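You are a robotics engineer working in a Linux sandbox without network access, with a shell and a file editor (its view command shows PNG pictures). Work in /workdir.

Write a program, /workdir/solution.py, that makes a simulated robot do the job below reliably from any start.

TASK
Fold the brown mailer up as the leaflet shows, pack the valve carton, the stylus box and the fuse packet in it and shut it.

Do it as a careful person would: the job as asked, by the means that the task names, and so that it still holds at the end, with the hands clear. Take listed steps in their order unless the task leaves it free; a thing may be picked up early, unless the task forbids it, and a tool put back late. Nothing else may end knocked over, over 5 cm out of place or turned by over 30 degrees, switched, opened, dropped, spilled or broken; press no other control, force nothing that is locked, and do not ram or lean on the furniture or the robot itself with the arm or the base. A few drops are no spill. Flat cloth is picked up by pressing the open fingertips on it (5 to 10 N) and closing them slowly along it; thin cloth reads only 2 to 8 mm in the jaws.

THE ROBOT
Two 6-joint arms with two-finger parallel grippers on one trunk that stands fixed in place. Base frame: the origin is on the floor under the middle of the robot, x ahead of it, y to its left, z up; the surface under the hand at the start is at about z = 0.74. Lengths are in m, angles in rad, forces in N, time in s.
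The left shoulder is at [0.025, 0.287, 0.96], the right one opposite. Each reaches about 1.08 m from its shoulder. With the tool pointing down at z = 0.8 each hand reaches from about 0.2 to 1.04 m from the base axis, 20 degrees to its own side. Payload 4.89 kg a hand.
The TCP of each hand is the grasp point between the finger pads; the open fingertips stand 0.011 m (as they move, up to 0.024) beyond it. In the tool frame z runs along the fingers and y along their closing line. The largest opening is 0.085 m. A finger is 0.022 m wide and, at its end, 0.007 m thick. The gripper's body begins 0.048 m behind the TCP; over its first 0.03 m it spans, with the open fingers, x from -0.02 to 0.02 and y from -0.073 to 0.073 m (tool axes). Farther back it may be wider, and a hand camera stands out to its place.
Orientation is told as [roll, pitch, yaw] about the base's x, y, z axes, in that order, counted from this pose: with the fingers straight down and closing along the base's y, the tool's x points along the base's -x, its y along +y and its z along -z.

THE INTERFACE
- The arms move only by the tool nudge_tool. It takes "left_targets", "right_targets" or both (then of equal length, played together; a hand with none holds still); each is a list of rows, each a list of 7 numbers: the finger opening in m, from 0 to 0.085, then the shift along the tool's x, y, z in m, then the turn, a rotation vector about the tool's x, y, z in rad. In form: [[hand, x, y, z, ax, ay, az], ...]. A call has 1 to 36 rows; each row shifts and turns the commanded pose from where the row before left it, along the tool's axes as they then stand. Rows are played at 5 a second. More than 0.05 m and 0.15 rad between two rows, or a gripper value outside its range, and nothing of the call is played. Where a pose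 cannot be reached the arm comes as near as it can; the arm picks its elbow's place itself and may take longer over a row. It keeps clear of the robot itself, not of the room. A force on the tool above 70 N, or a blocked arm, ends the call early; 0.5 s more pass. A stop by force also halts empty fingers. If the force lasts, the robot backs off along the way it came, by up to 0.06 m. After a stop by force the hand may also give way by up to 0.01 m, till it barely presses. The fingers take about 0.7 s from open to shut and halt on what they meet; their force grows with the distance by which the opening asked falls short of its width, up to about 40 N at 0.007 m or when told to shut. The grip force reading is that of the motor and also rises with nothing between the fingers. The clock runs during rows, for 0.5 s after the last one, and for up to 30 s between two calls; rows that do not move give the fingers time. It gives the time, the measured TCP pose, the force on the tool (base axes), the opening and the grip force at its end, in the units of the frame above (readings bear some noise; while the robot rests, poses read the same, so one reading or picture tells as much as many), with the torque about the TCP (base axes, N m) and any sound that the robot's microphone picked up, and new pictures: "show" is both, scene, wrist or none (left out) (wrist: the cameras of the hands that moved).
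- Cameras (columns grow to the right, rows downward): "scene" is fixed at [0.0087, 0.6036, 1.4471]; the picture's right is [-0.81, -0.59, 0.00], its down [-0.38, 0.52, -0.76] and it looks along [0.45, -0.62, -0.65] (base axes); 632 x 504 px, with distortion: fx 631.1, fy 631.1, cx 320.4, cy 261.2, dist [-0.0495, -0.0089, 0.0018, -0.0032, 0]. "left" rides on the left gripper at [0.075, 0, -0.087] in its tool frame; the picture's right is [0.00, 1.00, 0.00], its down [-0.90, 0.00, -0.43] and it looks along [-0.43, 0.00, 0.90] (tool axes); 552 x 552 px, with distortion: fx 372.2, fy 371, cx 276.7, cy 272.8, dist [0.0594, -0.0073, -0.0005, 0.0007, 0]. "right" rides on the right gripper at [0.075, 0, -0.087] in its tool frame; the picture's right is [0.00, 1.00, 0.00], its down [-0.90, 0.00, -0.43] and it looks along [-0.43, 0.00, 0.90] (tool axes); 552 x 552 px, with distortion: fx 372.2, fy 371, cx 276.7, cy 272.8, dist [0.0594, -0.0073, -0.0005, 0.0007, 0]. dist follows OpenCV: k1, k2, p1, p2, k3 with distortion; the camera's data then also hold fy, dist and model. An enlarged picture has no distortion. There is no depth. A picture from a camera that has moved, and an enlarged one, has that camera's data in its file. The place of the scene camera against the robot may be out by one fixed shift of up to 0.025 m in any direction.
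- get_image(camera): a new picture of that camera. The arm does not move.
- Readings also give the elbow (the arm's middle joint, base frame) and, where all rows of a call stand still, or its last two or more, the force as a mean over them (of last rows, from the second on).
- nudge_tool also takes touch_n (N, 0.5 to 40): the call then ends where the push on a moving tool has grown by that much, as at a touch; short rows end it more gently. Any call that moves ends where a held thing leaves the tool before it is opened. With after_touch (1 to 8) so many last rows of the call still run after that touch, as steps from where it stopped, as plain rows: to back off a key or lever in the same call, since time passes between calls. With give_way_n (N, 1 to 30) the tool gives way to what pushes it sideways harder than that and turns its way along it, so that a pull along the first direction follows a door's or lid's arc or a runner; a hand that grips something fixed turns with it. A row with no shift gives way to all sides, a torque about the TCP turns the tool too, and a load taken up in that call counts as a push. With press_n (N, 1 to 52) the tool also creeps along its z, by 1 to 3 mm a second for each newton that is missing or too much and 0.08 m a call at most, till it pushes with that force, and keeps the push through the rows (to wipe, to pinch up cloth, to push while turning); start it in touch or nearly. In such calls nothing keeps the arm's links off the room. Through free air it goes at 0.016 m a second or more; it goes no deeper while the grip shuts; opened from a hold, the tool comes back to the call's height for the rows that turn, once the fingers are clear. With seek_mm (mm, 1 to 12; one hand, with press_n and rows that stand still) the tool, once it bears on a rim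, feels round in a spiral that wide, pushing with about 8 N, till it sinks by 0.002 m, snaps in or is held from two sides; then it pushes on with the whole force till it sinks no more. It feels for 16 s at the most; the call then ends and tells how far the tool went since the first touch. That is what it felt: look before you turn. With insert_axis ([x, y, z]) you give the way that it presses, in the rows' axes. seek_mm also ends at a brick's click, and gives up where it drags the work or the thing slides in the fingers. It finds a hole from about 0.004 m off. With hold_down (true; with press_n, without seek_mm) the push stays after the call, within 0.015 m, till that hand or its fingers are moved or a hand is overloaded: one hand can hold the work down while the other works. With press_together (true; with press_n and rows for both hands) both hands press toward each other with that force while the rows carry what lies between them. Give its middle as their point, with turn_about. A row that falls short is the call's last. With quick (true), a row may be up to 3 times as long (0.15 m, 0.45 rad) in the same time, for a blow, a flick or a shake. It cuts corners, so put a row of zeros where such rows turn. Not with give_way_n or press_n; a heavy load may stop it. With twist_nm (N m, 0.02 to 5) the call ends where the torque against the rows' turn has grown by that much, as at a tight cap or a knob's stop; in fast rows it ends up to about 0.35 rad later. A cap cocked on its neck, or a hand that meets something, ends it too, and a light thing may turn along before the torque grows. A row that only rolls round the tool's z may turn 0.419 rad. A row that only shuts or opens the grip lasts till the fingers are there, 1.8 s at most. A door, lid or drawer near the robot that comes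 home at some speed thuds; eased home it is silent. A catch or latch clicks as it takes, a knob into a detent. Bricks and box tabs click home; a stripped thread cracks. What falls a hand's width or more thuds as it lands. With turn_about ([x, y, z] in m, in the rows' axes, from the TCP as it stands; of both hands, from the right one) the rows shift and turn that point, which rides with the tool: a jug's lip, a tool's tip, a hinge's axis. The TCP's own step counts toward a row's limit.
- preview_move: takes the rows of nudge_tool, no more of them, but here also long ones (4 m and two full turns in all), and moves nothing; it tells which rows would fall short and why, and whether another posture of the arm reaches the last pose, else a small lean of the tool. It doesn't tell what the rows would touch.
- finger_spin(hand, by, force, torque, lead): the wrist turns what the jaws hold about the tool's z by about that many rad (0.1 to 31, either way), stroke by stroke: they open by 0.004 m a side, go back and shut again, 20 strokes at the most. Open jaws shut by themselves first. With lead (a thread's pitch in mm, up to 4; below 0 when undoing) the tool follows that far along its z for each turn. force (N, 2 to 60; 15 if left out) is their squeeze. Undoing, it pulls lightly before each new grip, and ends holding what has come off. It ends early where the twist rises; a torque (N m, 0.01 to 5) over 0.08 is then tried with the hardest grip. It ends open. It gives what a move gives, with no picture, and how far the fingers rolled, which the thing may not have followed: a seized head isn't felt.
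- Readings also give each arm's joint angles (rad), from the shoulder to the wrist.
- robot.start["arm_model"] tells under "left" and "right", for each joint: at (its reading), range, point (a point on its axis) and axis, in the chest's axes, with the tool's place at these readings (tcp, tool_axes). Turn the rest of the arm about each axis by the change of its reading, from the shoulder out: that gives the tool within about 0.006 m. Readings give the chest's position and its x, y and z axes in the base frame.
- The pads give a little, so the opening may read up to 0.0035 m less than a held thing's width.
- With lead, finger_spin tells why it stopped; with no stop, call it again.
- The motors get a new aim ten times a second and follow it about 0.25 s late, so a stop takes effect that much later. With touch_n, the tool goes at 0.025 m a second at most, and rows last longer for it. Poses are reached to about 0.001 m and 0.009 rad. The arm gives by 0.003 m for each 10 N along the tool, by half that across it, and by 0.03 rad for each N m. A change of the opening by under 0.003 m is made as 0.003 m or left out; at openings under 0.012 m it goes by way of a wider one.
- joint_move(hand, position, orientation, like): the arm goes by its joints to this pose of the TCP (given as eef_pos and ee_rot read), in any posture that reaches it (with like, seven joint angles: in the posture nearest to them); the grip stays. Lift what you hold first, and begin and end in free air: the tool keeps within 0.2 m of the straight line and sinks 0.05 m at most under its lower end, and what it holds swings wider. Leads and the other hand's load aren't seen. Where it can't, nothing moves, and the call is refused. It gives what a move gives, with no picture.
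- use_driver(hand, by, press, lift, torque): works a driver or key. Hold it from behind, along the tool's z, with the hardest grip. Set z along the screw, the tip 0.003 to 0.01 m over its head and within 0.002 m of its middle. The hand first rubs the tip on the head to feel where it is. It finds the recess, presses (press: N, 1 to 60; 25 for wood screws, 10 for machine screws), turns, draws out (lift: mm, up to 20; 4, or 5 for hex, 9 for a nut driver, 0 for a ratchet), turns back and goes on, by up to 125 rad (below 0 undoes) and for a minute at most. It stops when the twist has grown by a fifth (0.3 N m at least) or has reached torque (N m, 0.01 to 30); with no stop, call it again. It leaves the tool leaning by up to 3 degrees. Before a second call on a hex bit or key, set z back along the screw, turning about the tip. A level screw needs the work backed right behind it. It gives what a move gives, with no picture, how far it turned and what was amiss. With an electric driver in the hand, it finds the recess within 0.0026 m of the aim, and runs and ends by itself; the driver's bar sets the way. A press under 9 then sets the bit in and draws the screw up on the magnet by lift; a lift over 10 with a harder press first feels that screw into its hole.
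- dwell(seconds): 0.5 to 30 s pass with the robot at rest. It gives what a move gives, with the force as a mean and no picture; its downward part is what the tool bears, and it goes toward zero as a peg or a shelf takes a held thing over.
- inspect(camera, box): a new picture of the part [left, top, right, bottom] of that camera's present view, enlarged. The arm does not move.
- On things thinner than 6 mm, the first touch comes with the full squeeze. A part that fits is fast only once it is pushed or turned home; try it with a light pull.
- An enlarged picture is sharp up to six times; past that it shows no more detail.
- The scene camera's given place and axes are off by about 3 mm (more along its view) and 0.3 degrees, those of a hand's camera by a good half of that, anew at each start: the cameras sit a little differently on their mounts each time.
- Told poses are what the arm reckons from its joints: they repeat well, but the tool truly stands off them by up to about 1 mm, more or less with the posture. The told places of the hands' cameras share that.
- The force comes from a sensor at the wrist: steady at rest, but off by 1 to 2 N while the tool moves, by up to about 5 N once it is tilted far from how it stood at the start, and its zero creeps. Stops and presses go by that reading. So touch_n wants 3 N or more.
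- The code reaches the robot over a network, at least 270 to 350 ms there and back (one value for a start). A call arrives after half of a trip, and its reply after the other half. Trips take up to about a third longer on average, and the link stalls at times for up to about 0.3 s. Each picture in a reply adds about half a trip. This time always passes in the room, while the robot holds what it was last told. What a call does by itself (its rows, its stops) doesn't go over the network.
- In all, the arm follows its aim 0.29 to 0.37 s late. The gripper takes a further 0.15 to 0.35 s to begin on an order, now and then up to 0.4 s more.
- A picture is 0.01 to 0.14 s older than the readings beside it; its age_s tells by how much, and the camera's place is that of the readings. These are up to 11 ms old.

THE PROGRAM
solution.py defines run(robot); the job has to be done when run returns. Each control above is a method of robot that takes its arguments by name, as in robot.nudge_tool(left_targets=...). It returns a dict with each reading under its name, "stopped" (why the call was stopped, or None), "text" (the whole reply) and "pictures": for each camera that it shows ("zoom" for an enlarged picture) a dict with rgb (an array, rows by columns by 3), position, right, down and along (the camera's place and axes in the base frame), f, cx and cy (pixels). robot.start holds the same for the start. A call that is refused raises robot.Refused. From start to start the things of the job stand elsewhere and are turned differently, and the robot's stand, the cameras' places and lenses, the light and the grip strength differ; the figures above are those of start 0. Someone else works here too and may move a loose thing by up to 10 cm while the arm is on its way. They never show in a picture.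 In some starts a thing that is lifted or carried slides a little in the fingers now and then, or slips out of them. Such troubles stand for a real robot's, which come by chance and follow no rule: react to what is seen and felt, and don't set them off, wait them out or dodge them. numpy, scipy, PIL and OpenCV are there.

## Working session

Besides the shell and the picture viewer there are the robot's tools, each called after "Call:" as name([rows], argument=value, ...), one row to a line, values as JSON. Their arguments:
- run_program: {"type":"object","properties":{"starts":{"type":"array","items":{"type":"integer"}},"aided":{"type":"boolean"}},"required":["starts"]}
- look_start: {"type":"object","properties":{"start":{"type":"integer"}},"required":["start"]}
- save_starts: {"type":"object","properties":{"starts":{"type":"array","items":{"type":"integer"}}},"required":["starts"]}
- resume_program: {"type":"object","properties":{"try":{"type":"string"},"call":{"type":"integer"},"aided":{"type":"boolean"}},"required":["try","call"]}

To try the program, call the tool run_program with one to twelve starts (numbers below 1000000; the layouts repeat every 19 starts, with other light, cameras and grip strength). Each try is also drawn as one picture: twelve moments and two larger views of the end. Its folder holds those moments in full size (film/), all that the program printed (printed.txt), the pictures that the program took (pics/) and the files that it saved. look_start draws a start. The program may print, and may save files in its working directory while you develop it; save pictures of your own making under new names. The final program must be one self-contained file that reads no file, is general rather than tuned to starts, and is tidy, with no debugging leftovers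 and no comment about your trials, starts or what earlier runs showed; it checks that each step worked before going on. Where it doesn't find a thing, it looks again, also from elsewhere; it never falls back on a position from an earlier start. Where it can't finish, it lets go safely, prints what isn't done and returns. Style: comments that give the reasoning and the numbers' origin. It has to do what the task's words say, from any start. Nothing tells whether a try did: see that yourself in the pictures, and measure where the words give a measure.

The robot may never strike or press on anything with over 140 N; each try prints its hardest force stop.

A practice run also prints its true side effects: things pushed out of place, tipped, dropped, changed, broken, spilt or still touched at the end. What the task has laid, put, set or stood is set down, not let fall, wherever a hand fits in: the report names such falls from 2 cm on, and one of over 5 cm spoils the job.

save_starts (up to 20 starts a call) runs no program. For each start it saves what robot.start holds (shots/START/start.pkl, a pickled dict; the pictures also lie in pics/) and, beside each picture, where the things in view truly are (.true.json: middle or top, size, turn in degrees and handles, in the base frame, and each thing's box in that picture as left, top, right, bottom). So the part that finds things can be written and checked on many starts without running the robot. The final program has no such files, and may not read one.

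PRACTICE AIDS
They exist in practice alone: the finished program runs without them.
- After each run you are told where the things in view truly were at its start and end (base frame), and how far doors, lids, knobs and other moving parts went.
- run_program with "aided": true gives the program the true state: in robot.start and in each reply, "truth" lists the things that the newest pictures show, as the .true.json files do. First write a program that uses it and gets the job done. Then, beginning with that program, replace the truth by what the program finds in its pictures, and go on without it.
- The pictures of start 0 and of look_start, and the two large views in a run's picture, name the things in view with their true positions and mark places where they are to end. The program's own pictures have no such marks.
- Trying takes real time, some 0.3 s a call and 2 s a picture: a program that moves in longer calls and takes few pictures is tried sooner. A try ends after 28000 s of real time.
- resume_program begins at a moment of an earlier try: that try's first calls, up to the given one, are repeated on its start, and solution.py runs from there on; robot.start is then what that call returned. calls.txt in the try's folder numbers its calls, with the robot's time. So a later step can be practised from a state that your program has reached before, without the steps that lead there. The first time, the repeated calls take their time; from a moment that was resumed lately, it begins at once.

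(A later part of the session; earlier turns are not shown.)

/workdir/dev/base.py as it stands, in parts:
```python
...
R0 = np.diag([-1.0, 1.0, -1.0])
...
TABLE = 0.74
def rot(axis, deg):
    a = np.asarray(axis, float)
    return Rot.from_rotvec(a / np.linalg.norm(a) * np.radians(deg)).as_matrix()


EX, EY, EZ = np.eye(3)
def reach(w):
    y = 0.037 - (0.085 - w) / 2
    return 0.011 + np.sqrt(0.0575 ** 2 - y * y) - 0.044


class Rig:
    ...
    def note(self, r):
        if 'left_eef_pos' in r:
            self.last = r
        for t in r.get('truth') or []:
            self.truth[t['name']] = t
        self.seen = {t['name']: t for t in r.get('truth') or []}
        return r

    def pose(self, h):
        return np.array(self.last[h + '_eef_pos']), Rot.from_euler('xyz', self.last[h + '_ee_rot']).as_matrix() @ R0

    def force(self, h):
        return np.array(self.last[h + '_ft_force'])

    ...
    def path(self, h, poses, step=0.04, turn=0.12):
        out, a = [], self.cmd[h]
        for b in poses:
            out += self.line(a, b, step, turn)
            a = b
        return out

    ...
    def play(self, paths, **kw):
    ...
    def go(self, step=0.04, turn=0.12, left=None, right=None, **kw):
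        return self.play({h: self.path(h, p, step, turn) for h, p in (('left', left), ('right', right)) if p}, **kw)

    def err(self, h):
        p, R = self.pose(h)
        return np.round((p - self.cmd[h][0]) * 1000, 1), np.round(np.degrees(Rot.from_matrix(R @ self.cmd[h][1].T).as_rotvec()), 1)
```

View /workdir/pics/t.png

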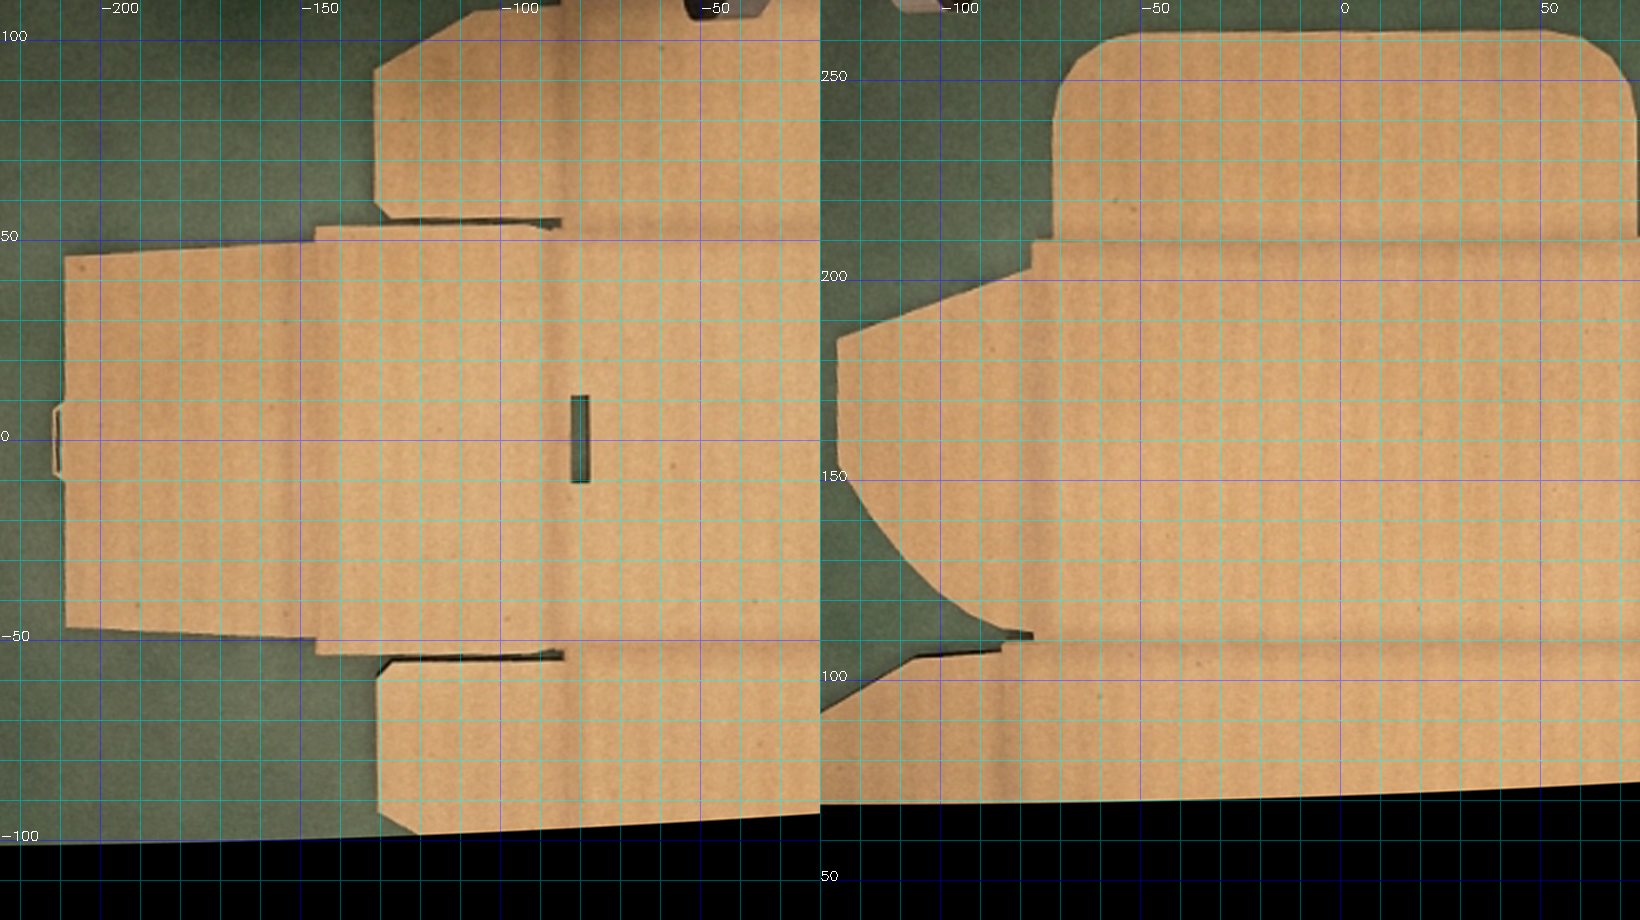

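View /workdir/pics/t2.png

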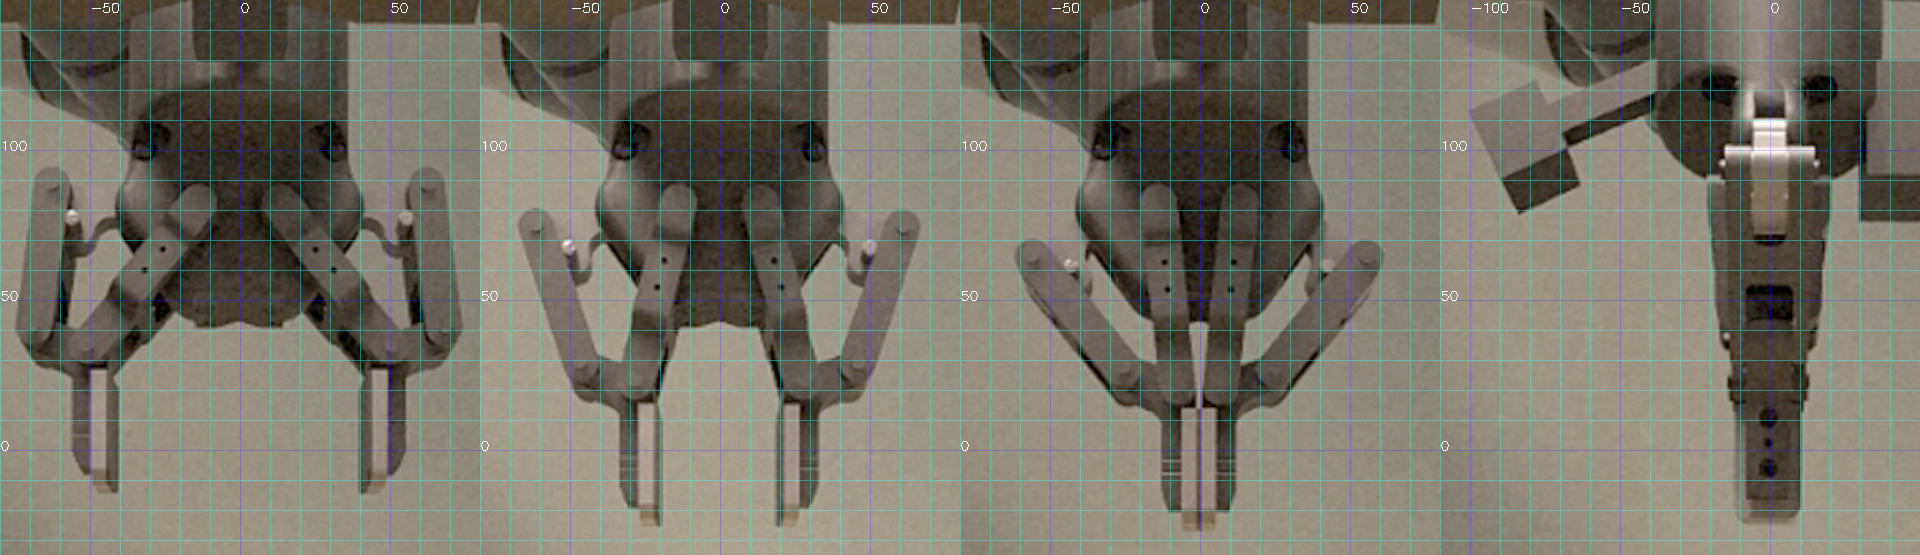

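```bash
cd /workdir/dev; cat > box.py <<'E'

T = 2.7
SHORT = {'left': 'L', 'right': 'R', 'front': 'f', 'back': 'b', 'outer': 'out', 'inner': 'in', 'wall': '', 'top': 'top', 'ear': 'e', 'lid': 'lid', 'wing': 'w', 'tuck': 'tuck', 'flap': ''}


def angles(g):
    out = {}
    for n, t in g.seen.items():
        if 'now' in t:
            out[''.join(SHORT[w] for w in n.split()[2:])] = t['now']
    m = g.seen.get('brown mailer')
    return ' '.join(f'{k}={v:.0f}' for k, v in sorted(out.items())) + (f" @{m['centre']} {m['yaw']} t{m['tilt']}" if m else '')


class Frame:
    def __init__(self, o, yaw):
        self.o, self.M = np.array([o[0], o[1], TABLE]), rot(EZ, yaw)

    def pt(self, p):
        return self.o + self.M @ (np.asarray(p, float) / 1000)

    def inv(self, P):
        return (np.asarray(P) - self.o) @ self.M * 1000

    def tool(self, p, cam, lean=0, lean_to=None, w=0.0, at=(0, 0, 0)):
        """p: where the point `at` (tool axes, from the tips' middle) goes. cam: azimuth of the camera side."""
        R = rot(EZ, cam + 180) @ R0
        if lean:
            a = np.radians(cam if lean_to is None else lean_to)
            R = rot([-np.sin(a), np.cos(a), 0], lean) @ R
        R = self.M @ R
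        return (self.pt(p) - R @ (np.array(at) / 1000 + [0, 0, reach(w)]), R, w)


def cs(deg):
    return np.cos(np.radians(deg)), np.sin(np.radians(deg))
E
cat > e2.py <<'E'

def run(robot):
    g = Rig(robot)
    m = g.truth['brown mailer']
    F = Frame(m['centre'], m['yaw'] - 0.2)
    def rep(s, h='left'):
        r = g.last
        print(s, r['stopped'], 'F', np.round(g.force(h) @ F.M, 1), 'err', np.round(g.err(h)[0] @ F.M, 1), angles(g), r.get('sound', ''))
    hold = lambda z: F.tool([45, 25, z], 0, 25, at=(11, 0, 0))
    fin = lambda y, z: F.tool([-50, y, z], -90, at=(-11, 0, 0))
    g.go(left=[fin(-115, 150), fin(-115, 12)], right=[hold(150), hold(12)], show='both')
    rep('above')
    r = g.go(right=[hold(-5)], touch_n=4, step=0.003); print(r['text'].split('\n')[-3:], F.inv(g.pose('right')[0]) - F.inv(hold(0)[0])); rep('touch R', 'right')
    r = g.play({'right': [g.cmd['right']] * 6}, press_n=20, hold_down=True); print(r['text']); rep('press R', 'right')
    r = g.go(left=[fin(-115, -5)], touch_n=3, step=0.003); print(F.inv(g.pose('left')[0]) - F.inv(fin(-115, 0)[0])); rep('touch L')
    r = g.go(left=[fin(-115, 0.6)]); rep('up L')
    for y in (-111, -110, -109, -108.5):
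        r = g.play({'left': [fin(y, 0.6)] * 3}); rep(f'push {y}')
    L = 58.2
    def arc(th):
        c, s = cs(th)
        if th <= 45:
            return fin(-51.5 - (L - 1.3) * c - 1.35 * s, 0.6 + (L * s) * 0.85)
        if th <= 90:
            k = (th - 45) / 45
            return fin(-51.5 - L * c - 1.35 * s, 35.6 + 8 * k)
        return fin(-51.5 - 43.6 * c - 1.35 * s, 1.35 + 43.6 * s - 1.35 * c)
    th = 0
    for to in (10, 30, 60, 90, 120, 150):
        p = [arc(a) for a in np.arange(th, to + 0.1, 2.5 if to <= 30 else 5)]
        g.play({'left': p + [p[-1]] * 4}, show='both'); rep(f'at {to}')
        th = to
        if to >= 60:
            back = 5 if to == 60 else 20
            p = [arc(a) for a in np.arange(to, back - 0.1, -5)]
            g.play({'left': p + [p[-1]] * 4}, show='both'); rep(f'  back')
            th = back
    g.note(robot.dwell(seconds=20)); g.note(robot.get_image(camera='scene')); rep('later')
E
cat base.py box.py e2.py > ../solution.py
```

```text
(no output)
```

Call:
run_program(starts=[12], aided=true)

```text
start 12: the program ran to its end; ended at 95 s after 21 calls; force stops 0; side effects: spares box is still touched; picture: runs/005_start12/film.png
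truly, at the start (base frame, m): brown mailer middle [0.411, -0.024, 0.741], turned -92.0 degrees; valve carton middle [0.623, 0.198, 0.752], turned 164.0 degrees; brown mailer inside top [0.415, -0.024, 0.743], turned -92.0 degrees; stylus box middle [0.527, -0.221, 0.749], turned -169.0 degrees; fuse packet middle [0.425, -0.3, 0.748], turned 42.0 degrees; brown mailer left back ear middle [0.494, 0.08, 0.741], turned to 0.0 degrees (shut 90.0, open 0.0); brown mailer left lid wing middle [0.575, 0.068, 0.741], turned to 0.0 degrees (shut 90.0, open 0.0); brown mailer left inner wall middle [0.418, 0.157, 0.741], turned to -0.0 degrees (shut 90.0, open 0.0); brown mailer left wall top middle [0.417, 0.125, 0.741], turned to -0.0 degrees (shut 90.0, open 0.0); brown mailer left outer wall middle [0.416, 0.093, 0.741], turned to -0.0 degrees (shut 90.0, open 0.0); brown mailer right inner wall middle [0.405, -0.206, 0.741], turned to -0.0 degrees (shut 90.0, open 0.0); brown mailer right lid wing middle [0.567, -0.128, 0.741], turned to 0.0 degrees (shut 90.0, open 0.0); brown mailer back wall middle [0.492, -0.027, 0.741], turned to -0.0 degrees (shut 90.0, open 0.0); brown mailer lid middle [0.571, -0.03, 0.741], turned to -0.0 degrees (shut 90.0, open 0.0); brown mailer right back ear middle [0.486, -0.135, 0.741], turned to 0.0 degrees (shut 90.0, open 0.0); brown mailer right wall top middle [0.406, -0.174, 0.741], turned to -0.0 degrees (shut 90.0, open 0.0)
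truly, at the end (base frame, m): brown mailer middle [0.413, -0.022, 0.741], turned -92.0 degrees; valve carton middle [0.623, 0.198, 0.752], turned 164.0 degrees; brown mailer inside top [0.417, -0.022, 0.743], turned -92.0 degrees; stylus box middle [0.527, -0.221, 0.749], turned -169.0 degrees; fuse packet middle [0.425, -0.3, 0.748], turned 42.0 degrees; brown mailer front wall middle [0.333, -0.019, 0.742], turned to 1.0 degrees (shut 90.0, open 0.0); brown mailer back wall middle [0.493, -0.025, 0.741], turned to 0.0 degrees (shut 90.0, open 0.0); brown mailer left front ear middle [0.338, 0.089, 0.742], turned to -0.0 degrees (shut 90.0, open 0.0); brown mailer right outer wall middle [0.408, -0.139, 0.742], turned to 0.1 degrees (shut 90.0, open 0.0); brown mailer right back ear middle [0.488, -0.132, 0.742], turned to 0.1 degrees (shut 90.0, open 0.0); brown mailer right wall top middle [0.407, -0.172, 0.742], turned to -0.0 degrees (shut 90.0, open 0.0); brown mailer right front ear middle [0.33, -0.126, 0.742], turned to 0.0 degrees (shut 90.0, open 0.0); brown mailer right inner wall middle [0.406, -0.203, 0.742], turned to -0.0 degrees (shut 90.0, open 0.0); brown mailer left outer wall middle [0.417, 0.096, 0.742], turned to 0.0 degrees (shut 90.0, open 0.0); brown mailer lid middle [0.572, -0.028, 0.742], turned to -0.0 degrees (shut 90.0, open 0.0); brown mailer right lid wing middle [0.569, -0.126, 0.741], turned to 0.0 degrees (shut 90.0, open 0.0)
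truly, parts that move: brown mailer left back ear turns from 90 (shut) to 0 (open) degrees: 0 at the start, 0 to 0 on the way, 0 at the end; brown mailer left lid wing turns from 90 (shut) to 0 (open) degrees: 0 at the start, 0 to 0 on the way, 0 at the end; brown mailer left inner wall turns from 90 (shut) to 0 (open) degrees: -0 at the start, -0 to -0 on the way, -0 at the end; brown mailer left wall top turns from 90 (shut) to 0 (open) degrees: -0 at the start, -0 to -0 on the way, -0 at the end; brown mailer left outer wall turns from 90 (shut) to 0 (open) degrees: -0 at the start, -0 to -0 on the way, 0 at the end; brown mailer right inner wall turns from 90 (shut) to 0 (open) degrees: -0 at the start, -0 to -0 on the way, -0 at the end; brown mailer right lid wing turns from 90 (shut) to 0 (open) degrees: 0 at the start, 0 to 0 on the way, 0 at the end; brown mailer back wall turns from 90 (shut) to 0 (open) degrees: -0 at the start, -0 to -0 on the way, 0 at the end
 t0 
up L None F [ 0.2 -0.2  0. ] err [0.1 0.4 0. ] Lfe=-0 Lout=0 Rbe=0 Rfe=0 Rin=-0 Rlidw=-0 Rout=0 Rtop=-0 b=0 f=0 lid=-0 @[0.412, -0.023, 0.741] -92.0 t0 
push -111 None F [ 0.3 -0.5  0.1] err [0.4 0.8 0.1] Lfe=-0 Lout=0 Rbe=0 Rfe=0 Rin=-0 Rlidw=-0 Rout=0 Rtop=-0 b=0 f=0 lid=-0 @[0.412, -0.023, 0.741] -92.0 t0 
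push -110 None F [-0.1 -0.7 -0.1] err [0.4 0.8 0.3] Lfe=-0 Lout=0 Rbe=0 Rfe=0 Rin=-0 Rlidw=-0 Rout=0 Rtop=-0 b=0 f=0 lid=-0 @[0.412, -0.023, 0.741] -92.0 t0 
push -109 None F [ 0.2 -0.7  0.1] err [ 0.5 -0.3  0.3] Lfe=-0 Lout=0 Rbe=0 Rfe=0 Rin=-0 Rlidw=-0 Rout=0 Rtop=-0 b=0 f=0 lid=-0 @[0.412, -0.023, 0.741] -92.0 t0 
push -108.5 None F [ 0.3 -3.   0.3] err [ 0.3 -0.1  0.6] Lfe=-0 Lout=0 Rbe=0 Rfe=0 Rin=-0 Rlidw=-0 Rout=0 Rtop=-0 b=0 f=0 lid=-0 @[0.412, -0.023, 0.741] -92.0 t0 
at 10 None F [-0.   0.2  0.3] err [ 0.3  1.1 -0.2] Lfe=-0 Lout=0 Rbe=0 Rfe=0 Rin=-0 Rlidw=-0 Rout=0 Rtop=-0 b=0 f=1 lid=-0 @[0.412, -0.023, 0.741] -92.0 t0 
at 30 None F [-0.3 -0.3 -0.1] err [ 0.4 -0.4 -0.6] Lfe=-0 Lout=0 Rbe=0 Rfe=0 Rin=-0 Rlidw=-0 Rout=0 Rtop=-0 b=0 f=1 lid=-0 @[0.412, -0.023, 0.741] -92.0 t0 
at 60 None F [ 0.  -0.5  0.3] err [ 0.5 -0.2 -0.1] Lfe=-0 Lout=0 Rbe=0 Rfe=0 Rin=-0 Rlidw=0 Rout=0 Rtop=-0 b=0 f=1 lid=-0 @[0.413, -0.022, 0.741] -92.0 t0 
  back None F [-0.1 -0.4  0.3] err [ 0.6  0.3 -0.2] Lfe=-0 Lout=0 Rbe=0 Rfe=0 Rin=-0 Rlidw=0 Rout=0 Rtop=-0 b=0 f=1 lid=-0 @[0.413, -0.022, 0.741] -92.0 t0 
at 90 None F [0.3 0.1 0.2] err [ 0.7 -0.3 -0.2] Lfe=-0 Lout=0 Ltop=-0 Rbe=0 Rfe=0 Rin=-0 Rout=0 Rtop=-0 b=0 f=1 lid=-0 @[0.413, -0.022, 0.741] -92.0 t0 
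  back None F [ 0.  -0.1  0.4] err [0.1 0.1 0. ] Lfe=-0 Lout=0 Rbe=0 Rfe=0 Rin=-0 Rlidw=0 Rout=0 Rtop=-0 b=0 f=1 lid=-0 @[0.413, -0.022, 0.741] -92.0 t0 
at 120 None F [ 0.  -0.1  0.6] err [ 0.3 -0.2 -0.3] Lfe=-0 Lout=0 Ltop=-0 Rbe=0 Rfe=0 Rin=-0 Rout=0 Rtop=-0 b=0 f=1 lid=-0 @[0.413, -0.022, 0.741] -92.0 t0 
  back None F [0.2 0.2 0.2] err [0.8 0.3 0. ] Lfe=-0 Lout=0 Rbe=0 Rfe=0 Rin=-0 Rlidw=0 Rout=0 Rtop=-0 b=0 f=1 lid=-0 @[0.413, -0.022, 0.741] -92.0 t0 
at 150 None F [0.  0.  0.4] err [0.4 0.4 0. ] Lbe=0 Lfe=-0 Lout=0 Ltop=-0 Rbe=0 Rfe=0 Rin=-0 Rout=0 Rtop=-0 b=0 f=1 @[0.413, -0.022, 0.741] -92.0 t0 
  back None F [0.3 0.5 0.6] err [-0.   0.6  0.2] Lfe=-0 Lout=0 Rbe=0 Rfe=0 Rin=-0 Rlidw=0 Rout=0 Rtop=-0 b=0 f=1 lid=-0 @[0.413, -0.022, 0.741] -92.0 t0 
later None F [-0.   0.6  0.7] err [-0.   0.6  0.2] Lfe=-0 Lout=0 Rbe=0 Rfe=0 Rin=-0 Rlidw=0 Rout=0 Rtop=-0 b=0 f=1 lid=-0 @[0.413, -0.022, 0.741] -92.0 t0
```

```bash
cd /workdir; head -42 runs/005_start12/printed.txt | cut -c1-230 | grep -v -E "joint|elbow|chest"; cat runs/005_start12/calls.txt | head -12;  ls runs/005_start12/pics/*left.png | tr '\n' ' '
```

```text
above None F [-0.1 -0.2 -0.1] err [-0.6 -0.2  0.4] Lfe=-0 Lout=-0 Rbe=0 Rfe=-0 Rin=-0 Rlidw=0 Rout=-0 Rtop=-0 b=-0 f=0 lid=-0 @[0.411, -0.024, 0.741] -92.0 t0 
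touch R stopped in row 6 (right hand): the force on the tool changed by as much as was asked; the commanded pose now lies on the row's line, as far along as the tool got F [-0.3  0.4  0.3] err [0. 0. 0.] Lfe=-0 Lout=-0 Rbe=0 Rfe=0
time_s: 9.2
left_eef_pos: [0.2865, 0.0313, 0.7767]
left_ee_rot: [0.002, 0.002, -0.04]
left_ft_force: [-0.2, 0.0, 0.2]
left_mean force: [-0.11, 0.02, 0.13]
left_moment: [-0.01, -0.02, 0.01]
left_width: 0.0
left_finger_force: 17.0
right_eef_pos: [0.435, -0.0679, 0.7685]
right_ee_rot: [0.002, -0.436, 1.529]
right_ft_force: [-3.0, -4.6, 19.6]
right_mean force: [-2.68, -4.68, 16.98]
right_still pressing with: 20
right_moment: [-0.14, 0.13, 0.04]
right_width: 0.0
right_finger_force: 11.5
press R None F [ 4.7 -2.8 19.6] err [-1.4  0.5 -0.8] Lfe=-0 Lout=0 Rbe=0 Rfe=0 Rin=-0 Rlidw=0 Rout=0 Rtop=-0 b=0 f=0 lid=-0 @[0.412, -0.023, 0.741] -92.0 t0 
[-0.85279075 -1.2459181  -0.63635209]
touch L stopped in row 6 (left hand): the force on the tool changed by as much as was asked; the commanded pose now lies on the row's line, as far along as the tool got F [0.2 0.  0.4] err [0. 0. 0.] Lfe=-0 Lout=0 Rbe=0 Rfe=0 Rin=
up L None F [ 0.2 -0.2  0. ] err [0.1 0.4 0. ] Lfe=-0 Lout=0 Rbe=0 Rfe=0 Rin=-0 Rlidw=-0 Rout=0 Rtop=-0 b=0 f=0 lid=-0 @[0.412, -0.023, 0.741] -92.0 t0 
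push -111 None F [ 0.3 -0.5  0.1] err [0.4 0.8 0.1] Lfe=-0 Lout=0 Rbe=0 Rfe=0 Rin=-0 Rlidw=-0 Rout=0 Rtop=-0 b=0 f=0 lid=-0 @[0.412, -0.023, 0.741] -92.0 t0 
push -110 None F [-0.1 -0.7 -0.1] err [0.4 0.8 0.3] Lfe=-0 Lout=0 Rbe=0 Rfe=0 Rin=-0 Rlidw=-0 Rout=0 Rtop=-0 b=0 f=0 lid=-0 @[0.412, -0.023, 0.741] -92.0 t0 
push -109 None F [ 0.2 -0.7  0.1] err [ 0.5 -0.3  0.3] Lfe=-0 Lout=0 Rbe=0 Rfe=0 Rin=-0 Rlidw=-0 Rout=0 Rtop=-0 b=0 f=0 lid=-0 @[0.412, -0.023, 0.741] -92.0 t0 
push -108.5 None F [ 0.3 -3.   0.3] err [ 0.3 -0.1  0.6] Lfe=-0 Lout=0 Rbe=0 Rfe=0 Rin=-0 Rlidw=-0 Rout=0 Rtop=-0 b=0 f=0 lid=-0 @[0.412, -0.023, 0.741] -92.0 t0 
at 10 None F [-0.   0.2  0.3] err [ 0.3  1.1 -0.2] Lfe=-0 Lout=0 Rbe=0 Rfe=0 Rin=-0 Rlidw=-0 Rout=0 Rtop=-0 b=0 f=1 lid=-0 @[0.412, -0.023, 0.741] -92.0 t0 
at 30 None F [-0.3 -0.3 -0.1] err [ 0.4 -0.4 -0.6] Lfe=-0 Lout=0 Rbe=0 Rfe=0 Rin=-0 Rlidw=-0 Rout=0 Rtop=-0 b=0 f=1 lid=-0 @[0.412, -0.023, 0.741] -92.0 t0 
at 60 None F [ 0.  -0.5  0.3] err [ 0.5 -0.2 -0.1] Lfe=-0 Lout=0 Rbe=0 Rfe=0 Rin=-0 Rlidw=0 Rout=0 Rtop=-0 b=0 f=1 lid=-0 @[0.413, -0.022, 0.741] -92.0 t0 
  back None F [-0.1 -0.4  0.3] err [ 0.6  0.3 -0.2] Lfe=-0 Lout=0 Rbe=0 Rfe=0 Rin=-0 Rlidw=0 Rout=0 Rtop=-0 b=0 f=1 lid=-0 @[0.413, -0.022, 0.741] -92.0 t0 
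at 90 None F [0.3 0.1 0.2] err [ 0.7 -0.3 -0.2] Lfe=-0 Lout=0 Ltop=-0 Rbe=0 Rfe=0 Rin=-0 Rout=0 Rtop=-0 b=0 f=1 lid=-0 @[0.413, -0.022, 0.741] -92.0 t0 
  back None F [ 0.  -0.1  0.4] err [0.1 0.1 0. ] Lfe=-0 Lout=0 Rbe=0 Rfe=0 Rin=-0 Rlidw=0 Rout=0 Rtop=-0 b=0 f=1 lid=-0 @[0.413, -0.022, 0.741] -92.0 t0 
at 120 None F [ 0.  -0.1  0.6] err [ 0.3 -0.2 -0.3] Lfe=-0 Lout=0 Ltop=-0 Rbe=0 Rfe=0 Rin=-0 Rout=0 Rtop=-0 b=0 f=1 lid=-0 @[0.413, -0.022, 0.741] -92.0 t0 
  back None F [0.2 0.2 0.2] err [0.8 0.3 0. ] Lfe=-0 Lout=0 Rbe=0 Rfe=0 Rin=-0 Rlidw=0 Rout=0 Rtop=-0 b=0 f=1 lid=-0 @[0.413, -0.022, 0.741] -92.0 t0 
1 4.5 s nudge_tool
2 7.0 s nudge_tool
3 9.2 s nudge_tool
4 11.6 s nudge_tool
5 12.9 s nudge_tool
6 14.5 s nudge_tool
7 16.1 s nudge_tool
8 17.8 s nudge_tool
9 19.3 s nudge_tool
10 22.2 s nudge_tool
11 26.1 s nudge_tool
12 29.8 s nudge_tool
runs/005_start12/pics/000_left.png runs/005_start12/pics/001_left.png runs/005_start12/pics/012_left.png runs/005_start12/pics/013_left.png runs/005_start12/pics/014_left.png runs/005_start12/pics/015_left.png runs/005_start12/pics/016_left.png runs/005_start12/pics/017_left.png runs/005_start12/pics/018_left.png runs/005_start12/pics/019_left.png runs/005_start12/pics/020_left.png runs/005_start12/pics/021_left.png 
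```

View /workdir/runs/005_start12/film.png

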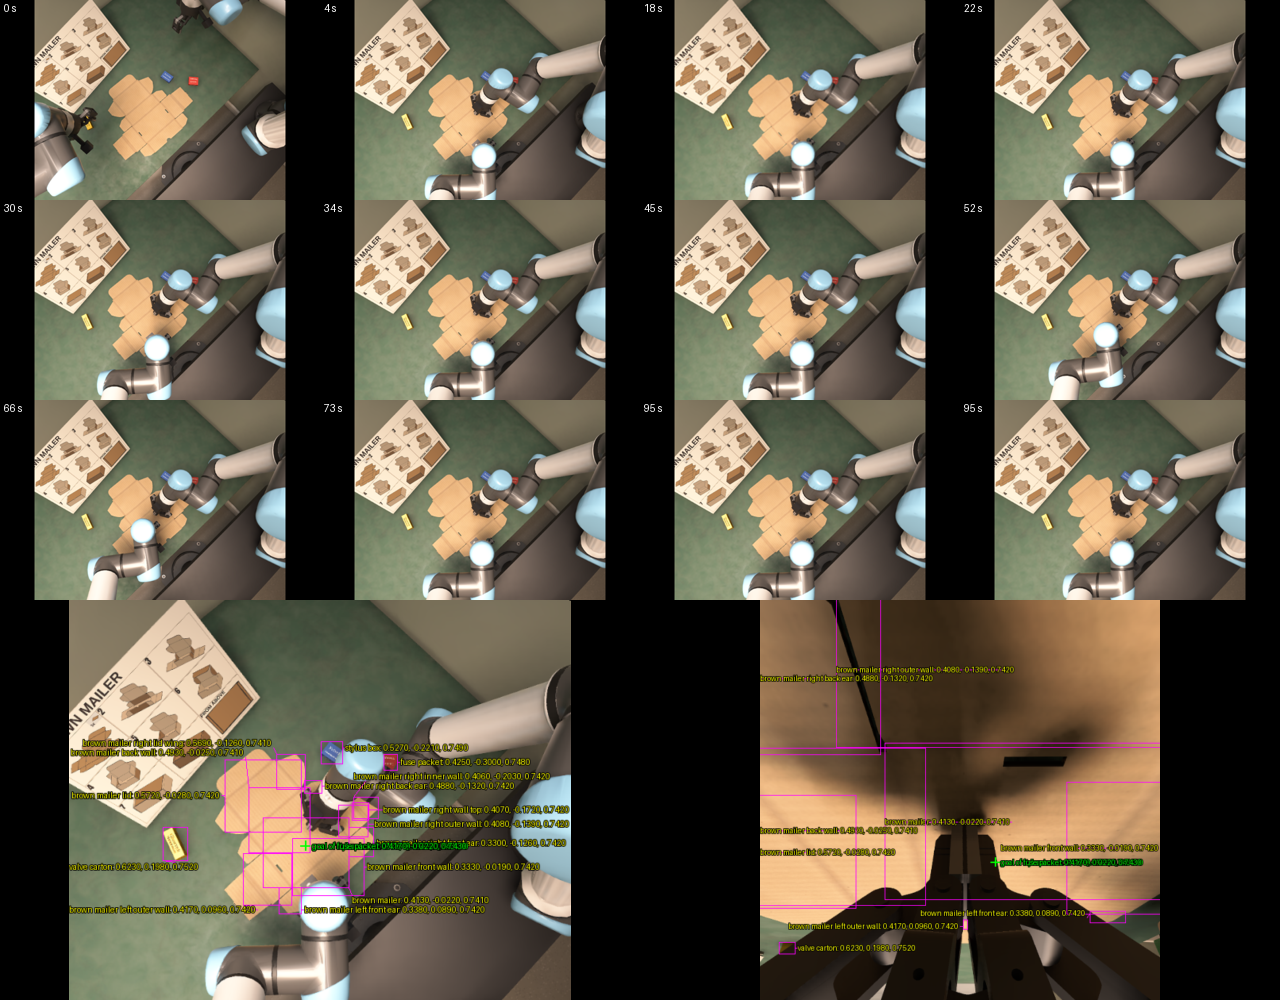

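```bash
cd /workdir/dev; cat > e3.py <<'E'

def run(robot):
    g = Rig(robot)
    m = g.truth['brown mailer']
    F = Frame(m['centre'], m['yaw'] - 0.2)
    def ang(n='front wall'):
        return g.truth['brown mailer ' + n]['now']
    def rep(s, h='left', n='front wall'):
        r = g.last
        print(s, (r['stopped'] or '')[:20], 'F', np.round(g.force(h) @ F.M, 1), 'err', np.round(g.err(h)[0] @ F.M, 1), ang(n), np.round(F.inv(g.truth['brown mailer']['centre'])[:2]))
    hold = lambda z: F.tool([25, 25, z], 0, 25, at=(11, 0, 0))
    fins = {'side': lambda y, z: F.tool([-30, y, z], -90, at=(-11, 0, 0)),
            'outer': lambda y, z: F.tool([-30, y, z], 180, at=(0, -7, 0)),
            'inner': lambda y, z: F.tool([-30, y, z], 180, 5, -90, w=0.04, at=(0, 20, 0))}
    fin = fins['side']
    g.go(left=[fin(-115, 150), fin(-115, 12)], right=[hold(150), hold(12)], show='both')
    g.go(right=[hold(-5)], touch_n=4, step=0.003)
    g.play({'right': [g.cmd['right']] * 6}, press_n=30, hold_down=True)
    for name, fin in fins.items():
        print(name, np.round(fin(0, 0)[1].T @ F.M[:, 1], 2))
        g.go(left=[fin(-116, 30), fin(-116, 8), fin(-116, 8), fin(-116, 8)])
        g.go(left=[fin(-116, -5)], touch_n=3, step=0.002)
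        z0 = (F.inv(g.pose('left')[0]) - F.inv(fin(-116, 0)[0]))[2] + 0.2
        g.go(left=[fin(-116, z0)]); rep(f'z0 {z0:.1f}')
        g.go(left=[fin(-104, z0)], touch_n=8, step=0.001)
        y0 = (F.inv(g.pose('left')[0]) - F.inv(fin(0, 0)[0]))[1]
        rep(f'y0 {y0:.1f}')
        y = y0
        for i in range(6):
            if -(g.force('left') @ F.M)[1] > 8: break
            y += 0.5
            g.play({'left': [fin(y, z0)] * 2}); rep(f' y {y:.1f}')
        for dz in (1, 2, 3, 4, 6, 8, 11, 14, 18, 22):
            g.play({'left': [fin(y + 58.2 - np.sqrt(58.2 ** 2 - dz ** 2), z0 + dz)] * 2}); rep(f' dz {dz}')
            if dz > 3 and ang() < 2: break
        g.go(left=[fin(-120, z0 + dz)]); rep('released')
        if ang() > 4: break
E
cat base.py box.py e3.py > ../solution.py
```

```text
(no output)
```

Call:
run_program(starts=[12], aided=true)

```text
start 12: the program ran to its end; ended at 91 s after 53 calls; force stops 0; side effects: spares box is still touched; picture: runs/006_start12/film.png
truly, at the start (base frame, m): brown mailer middle [0.411, -0.024, 0.741], turned -92.0 degrees; valve carton middle [0.623, 0.198, 0.752], turned 164.0 degrees; brown mailer inside top [0.415, -0.024, 0.743], turned -92.0 degrees; stylus box middle [0.527, -0.221, 0.749], turned -169.0 degrees; fuse packet middle [0.425, -0.3, 0.748], turned 42.0 degrees; brown mailer left back ear middle [0.494, 0.08, 0.741], turned to 0.0 degrees (shut 90.0, open 0.0); brown mailer left lid wing middle [0.575, 0.068, 0.741], turned to 0.0 degrees (shut 90.0, open 0.0); brown mailer left inner wall middle [0.418, 0.157, 0.741], turned to -0.0 degrees (shut 90.0, open 0.0); brown mailer left wall top middle [0.417, 0.125, 0.741], turned to -0.0 degrees (shut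 90.0, open 0.0); brown mailer left outer wall middle [0.416, 0.093, 0.741], turned to -0.0 degrees (shut 90.0, open 0.0); brown mailer right inner wall middle [0.405, -0.206, 0.741], turned to -0.0 degrees (shut 90.0, open 0.0); brown mailer right lid wing middle [0.567, -0.128, 0.741], turned to 0.0 degrees (shut 90.0, open 0.0); brown mailer back wall middle [0.492, -0.027, 0.741], turned to -0.0 degrees (shut 90.0, open 0.0); brown mailer lid middle [0.571, -0.03, 0.741], turned to -0.0 degrees (shut 90.0, open 0.0); brown mailer right back ear middle [0.486, -0.135, 0.741], turned to 0.0 degrees (shut 90.0, open 0.0); brown mailer right wall top middle [0.406, -0.174, 0.741], turned to -0.0 degrees (shut 90.0, open 0.0)
truly, at the end (base frame, m): brown mailer middle [0.414, -0.02, 0.741], turned -92.0 degrees; valve carton middle [0.623, 0.198, 0.752], turned 164.0 degrees; brown mailer inside top [0.418, -0.02, 0.743], turned -92.0 degrees; stylus box middle [0.527, -0.221, 0.749], turned -169.0 degrees; fuse packet middle [0.425, -0.3, 0.748], turned 42.0 degrees; brown mailer back wall middle [0.495, -0.023, 0.741], turned to 0.0 degrees (shut 90.0, open 0.0); brown mailer front wall middle [0.334, -0.017, 0.742], turned to 0.0 degrees (shut 90.0, open 0.0); brown mailer right outer wall middle [0.409, -0.138, 0.742], turned to 0.1 degrees (shut 90.0, open 0.0); brown mailer right back ear middle [0.489, -0.131, 0.742], turned to 0.1 degrees (shut 90.0, open 0.0); brown mailer left front ear middle [0.339, 0.09, 0.742], turned to 0.0 degrees (shut 90.0, open 0.0); brown mailer right wall top middle [0.408, -0.17, 0.742], turned to -0.0 degrees (shut 90.0, open 0.0); brown mailer right front ear middle [0.331, -0.124, 0.742], turned to 0.0 degrees (shut 90.0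, open 0.0); brown mailer lid middle [0.573, -0.027, 0.742], turned to -0.0 degrees (shut 90.0, open 0.0); brown mailer left back ear middle [0.497, 0.084, 0.742], turned to 0.0 degrees (shut 90.0, open 0.0); brown mailer left outer wall middle [0.419, 0.097, 0.742], turned to 0.0 degrees (shut 90.0, open 0.0); brown mailer right lid wing middle [0.57, -0.125, 0.742], turned to 0.0 degrees (shut 90.0, open 0.0)
truly, parts that move: brown mailer left back ear turns from 90 (shut) to 0 (open) degrees: 0 at the start, 0 to 0 on the way, 0 at the end; brown mailer left lid wing turns from 90 (shut) to 0 (open) degrees: 0 at the start, 0 to 0 on the way, 0 at the end; brown mailer left inner wall turns from 90 (shut) to 0 (open) degrees: -0 at the start, -0 to -0 on the way, -0 at the end; brown mailer left wall top turns from 90 (shut) to 0 (open) degrees: -0 at the start, -0 to -0 on the way, -0 at the end; brown mailer left outer wall turns from 90 (shut) to 0 (open) degrees: -0 at the start, -0 to -0 on the way, 0 at the end; brown mailer right inner wall turns from 90 (shut) to 0 (open) degrees: -0 at the start, -0 to -0 on the way, -0 at the end; brown mailer right lid wing turns from 90 (shut) to 0 (open) degrees: 0 at the start, 0 to 0 on the way, 0 at the end; brown mailer back wall turns from 90 (shut) to 0 (open) degrees: -0 at the start, -0 to -0 on the way, 0 at the end
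r [ 0.1 -1.1  0.1] 0.0 [-2.  2.]
 y -106.0  F [-1.8 -5.4  1.6] err [ 0.1 -1.5  0.1] -0.0 [-3.  2.]
 y -105.5  F [ 0.1 -7.3  1.6] err [-0.1 -1.9  0.1] -0.0 [-3.  2.]
 y -105.0  F [-1.2 -9.3  2.4] err [-0.2 -2.2  0.1] -0.0 [-3.  2.]
 dz 1  F [-3.3 -7.2  0. ] err [-0.2 -2.2 -0.7] 0.2 [-3.  2.]
 dz 2  F [-3.5 -7.2 -0.3] err [-0.2 -2.  -0.8] 1.4 [-3.  3.]
 dz 3  F [-3.6 -7.2 -0.4] err [-0.2 -2.  -1.8] 1.4 [-3.  3.]
 dz 4  F [-3.8 -7.5 -0.5] err [-0.  -2.2 -1.4] 2.5 [-3.  3.]
 dz 6  F [-1.7 -9.2 -0.3] err [-0.  -1.8 -1.3] 4.6 [-3.  3.]
 dz 8  F [-2.8 -6.5 -0.8] err [ 0.1 -2.  -1.4] 6.3 [-3.  3.]
 dz 11  F [-1.2 -7.6 -1.4] err [-0.2 -2.  -1.8] 9.1 [-3.  3.]
 dz 14  F [-1.3 -7.3 -1.9] err [-0.  -2.1 -2.1] 11.7 [-3.  3.]
 dz 18  F [-0.3 -0.2  0.5] err [0.6 0.1 0. ] -0.0 [-3.  3.]
released  F [0.2 0.1 0. ] err [0.5 0.  0.1] -0.0 [-3.  3.]
outer [0. 1. 0.]
z0 2.6  F [ 0.  -0.4  0.7] err [ 0.1  1.  -0.3] -0.0 [-3.  3.]
y0 -103.9  F [-0.3 -0.4  0. ] err [-0.   0.1 -0.2] -0.0 [-3.  3.]
 y -103.4  F [-0.5 -0.5  0.2] err [0.1 0.6 0.1] 0.0 [-3.  3.]
 y -102.9  F [-0.4 -0.3 -0.1] err [0.1 0.1 0.1] 0.0 [-3.  3.]
 y -102.4  F [-0.3 -0.3 -0.1] err [0.1 0.7 0.3] 0.0 [-3.  3.]
 y -101.9  F [-0.3 -0.4  0.1] err [0.1 0.2 0.3] 0.0 [-3.  3.]
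 y -101.4  F [-0.3 -0.5  0. ] err [0.1 0.8 0.5] 0.0 [-4.  3.]
 y -100.9  F [ 0.  -0.4  0. ] err [0.1 0.3 0.5] 0.0 [-4.  3.]
 dz 1  F [-0.1 -0.2  0. ] err [ 0.1  0.3 -0.5] 0.0 [-4.  3.]
 dz 2  F [-0.2 -0.1  0.1] err [ 0.7  0.5 -0.4] 0.0 [-4.  3.]
 dz 3  F [-0.   0.4  0.4] err [-0.   0.6 -0.2] 0.0 [-4.  3.]
 dz 4  F [0.2 0.  0.3] err [-0.   0.2  0.1] 0.0 [-4.  3.]
released  F [-0.3  0.3  0.1] err [0.3 0.2 0.4] 0.0 [-4.  3.]
inner [0.   1.   0.09]
z0 3.8  F [-0.   0.2  0.3] err [-0.6 -0.4 -0.2] 0.0 [-4.  3.]
y0 -104.3  F [0.1 0.1 0.4] err [-0.5 -0.2  0. ] 0.0 [-4.  3.]
 y -103.8  F [-0.   0.1  0.3] err [-0.4 -0.5  0. ] 0.0 [-4.  3.]
 y -103.3  F [ 0.2 -0.5  1.6] err [-0.4  0.2 -0.4] 0.0 [-4.  3.]
 y -102.8  F [ 0.  -0.4  0. ] err [-0.6  0.3  0.1] 0.0 [-4.  3.]
 y -102.3  F [ 0.1 -0.5  0.2] err [-0.7 -0.3  0.1] 0.0 [-4.  3.]
 y -101.8  F [ 0.6 -0.3  0.1] err [-0.7  0.2  0. ] 0.0 [-4.  3.]
 y -101.3  F [ 0.4 -0.2  0.2] err [-0.7 -0.4  0. ] 0.0 [-4.  3.]
 dz 1  F [ 0.1 -0.2 -0.1] err [0.2 0.3 0.2] 0.0 [-4.  3.]
 dz 2  F [ 0.3 -0.2  0. ] err [-0.4  0.3  0.3] 0.0 [-4.  3.]
 dz 3  F [ 0.4 -0.2 -0.2] err [-0.4  0.2 -0.7] 0.0 [-4.  3.]
 dz 4  F [0.5 0.  0.3] err [-0.6 -0.2 -0.6] 0.0 [-4.  3.]
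released  F [ 0.4 -0.1  0.1] err [-0.5  0.2 -0.3] 0.0 [-4.  3.]
```

```bash
cd /workdir/dev; cat > e3.py <<'E'

def run(robot):
    g = Rig(robot)
    m = g.truth['brown mailer']
    F = Frame(m['centre'], m['yaw'] - 0.2)
    def ang(n='front wall'):
        return g.truth['brown mailer ' + n]['now']
    f0 = np.zeros(3)
    def rep(s, h='left', n='front wall'):
        r = g.last
        f = np.array(r.get(h + '_mean force', r[h + '_ft_force'])) @ F.M - f0
        c, sn = cs(ang())
        print(s, (r['stopped'] or '')[:7], 'ang', ang(n), f'N {-f[1] * c + f[2] * sn:.1f} Ft {-f[1] * sn - f[2] * c:.1f}', 'err', np.round(g.err(h)[0] @ F.M, 1)[1:], np.round(F.inv(g.truth['brown mailer']['centre'])[:2]))
        return f
    hold = lambda z: F.tool([10, -10, z], 0, 25, at=(11, 0, 0))
    fin = lambda y, z: F.tool([-40, y, z], -90, 12, 180, at=(-11, -7, 0))
    fin = lambda y, z: F.tool([-30, y, z], 180, 0, at=(0, 7, 0))
    g.go(left=[fin(-115, 150), fin(-115, 12)], right=[hold(150), hold(12)], show='both')
    g.go(right=[hold(-5)], touch_n=4, step=0.003)
    g.play({'right': [g.cmd['right']] * 6}, press_n=40, hold_down=True)
    g.go(left=[fin(-116, 8), fin(-116, 8), fin(-116, 8)])
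    f0 = rep('zero')
    g.go(left=[fin(-116, -5)], touch_n=3, step=0.002)
    z0 = (F.inv(g.pose('left')[0]) - F.inv(fin(-116, 0)[0]))[2] + 0.2
    g.go(left=[fin(-116, z0)]); rep(f'z0 {z0:.1f}')
    g.go(left=[fin(-100, z0)], touch_n=14, step=0.001)
    y = (F.inv(g.pose('left')[0]) - F.inv(fin(0, 0)[0]))[1]
    f = rep(f'y0 {y:.1f}')
    for i in range(6):
        if -f[1] > 16: break
        y += max(0.3, (17 + f[1]) / 5)
        g.play({'left': [fin(y, z0)] * 3}); f = rep(f' y {y:.1f}')
    d = y + 109.7 - 1
    def arc(th):
        c, s = cs(th)
        return fin(-50.5 - (58.2 - d) * c, z0 + (58.2 - d) * s)
    for th in (4, 8, 12, 16, 20, 25, 30, 35, 40, 50):
        g.play({'left': g.path('left', [arc(th)], 0.002) + [arc(th)] * 2}); rep(f' th {th}')
    g.go(left=[fin(-125, 50)]); rep('released')
    L = 58.2
    fin = lambda y, z: F.tool([-50, y, z], -90, at=(-11, 0, 0))
    def arc(th):
        c, s = cs(th)
        if th <= 45:
            return fin(-51.5 - L * c - 1.35 * s, 0.6 + (L * s) * 0.75)
        if th <= 90:
            k = (th - 45) / 45
            return fin(-51.5 - L * c - 1.35 * s, 31.5 + 12 * k)
        return fin(-51.5 - 43.6 * c - 1.35 * s, 1.35 + 43.6 * s - 1.35 * c)
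    hold = lambda z: F.tool([45, 15, z], 0, 25, at=(11, 0, 0))
    g.go(left=[fin(-130, 50), fin(-125, 12), arc(15)])
    th = 15
    for to in (60, 90, 110):
        p = [arc(a) for a in np.arange(th, to + 0.1, 5)]
        g.play({'left': p + [p[-1]] * 3}, show='both'); rep(f'at {to}')
        th = to
        back = 15
        p = [arc(a) for a in np.arange(to, back - 0.1, -5)]
        g.play({'left': p + [p[-1]] * 3}); rep(f'  back')
        th = back
    g.note(robot.dwell(seconds=20)); rep('later')
E
cat base.py box.py e3.py > ../solution.py
```

```text
(no output)
```

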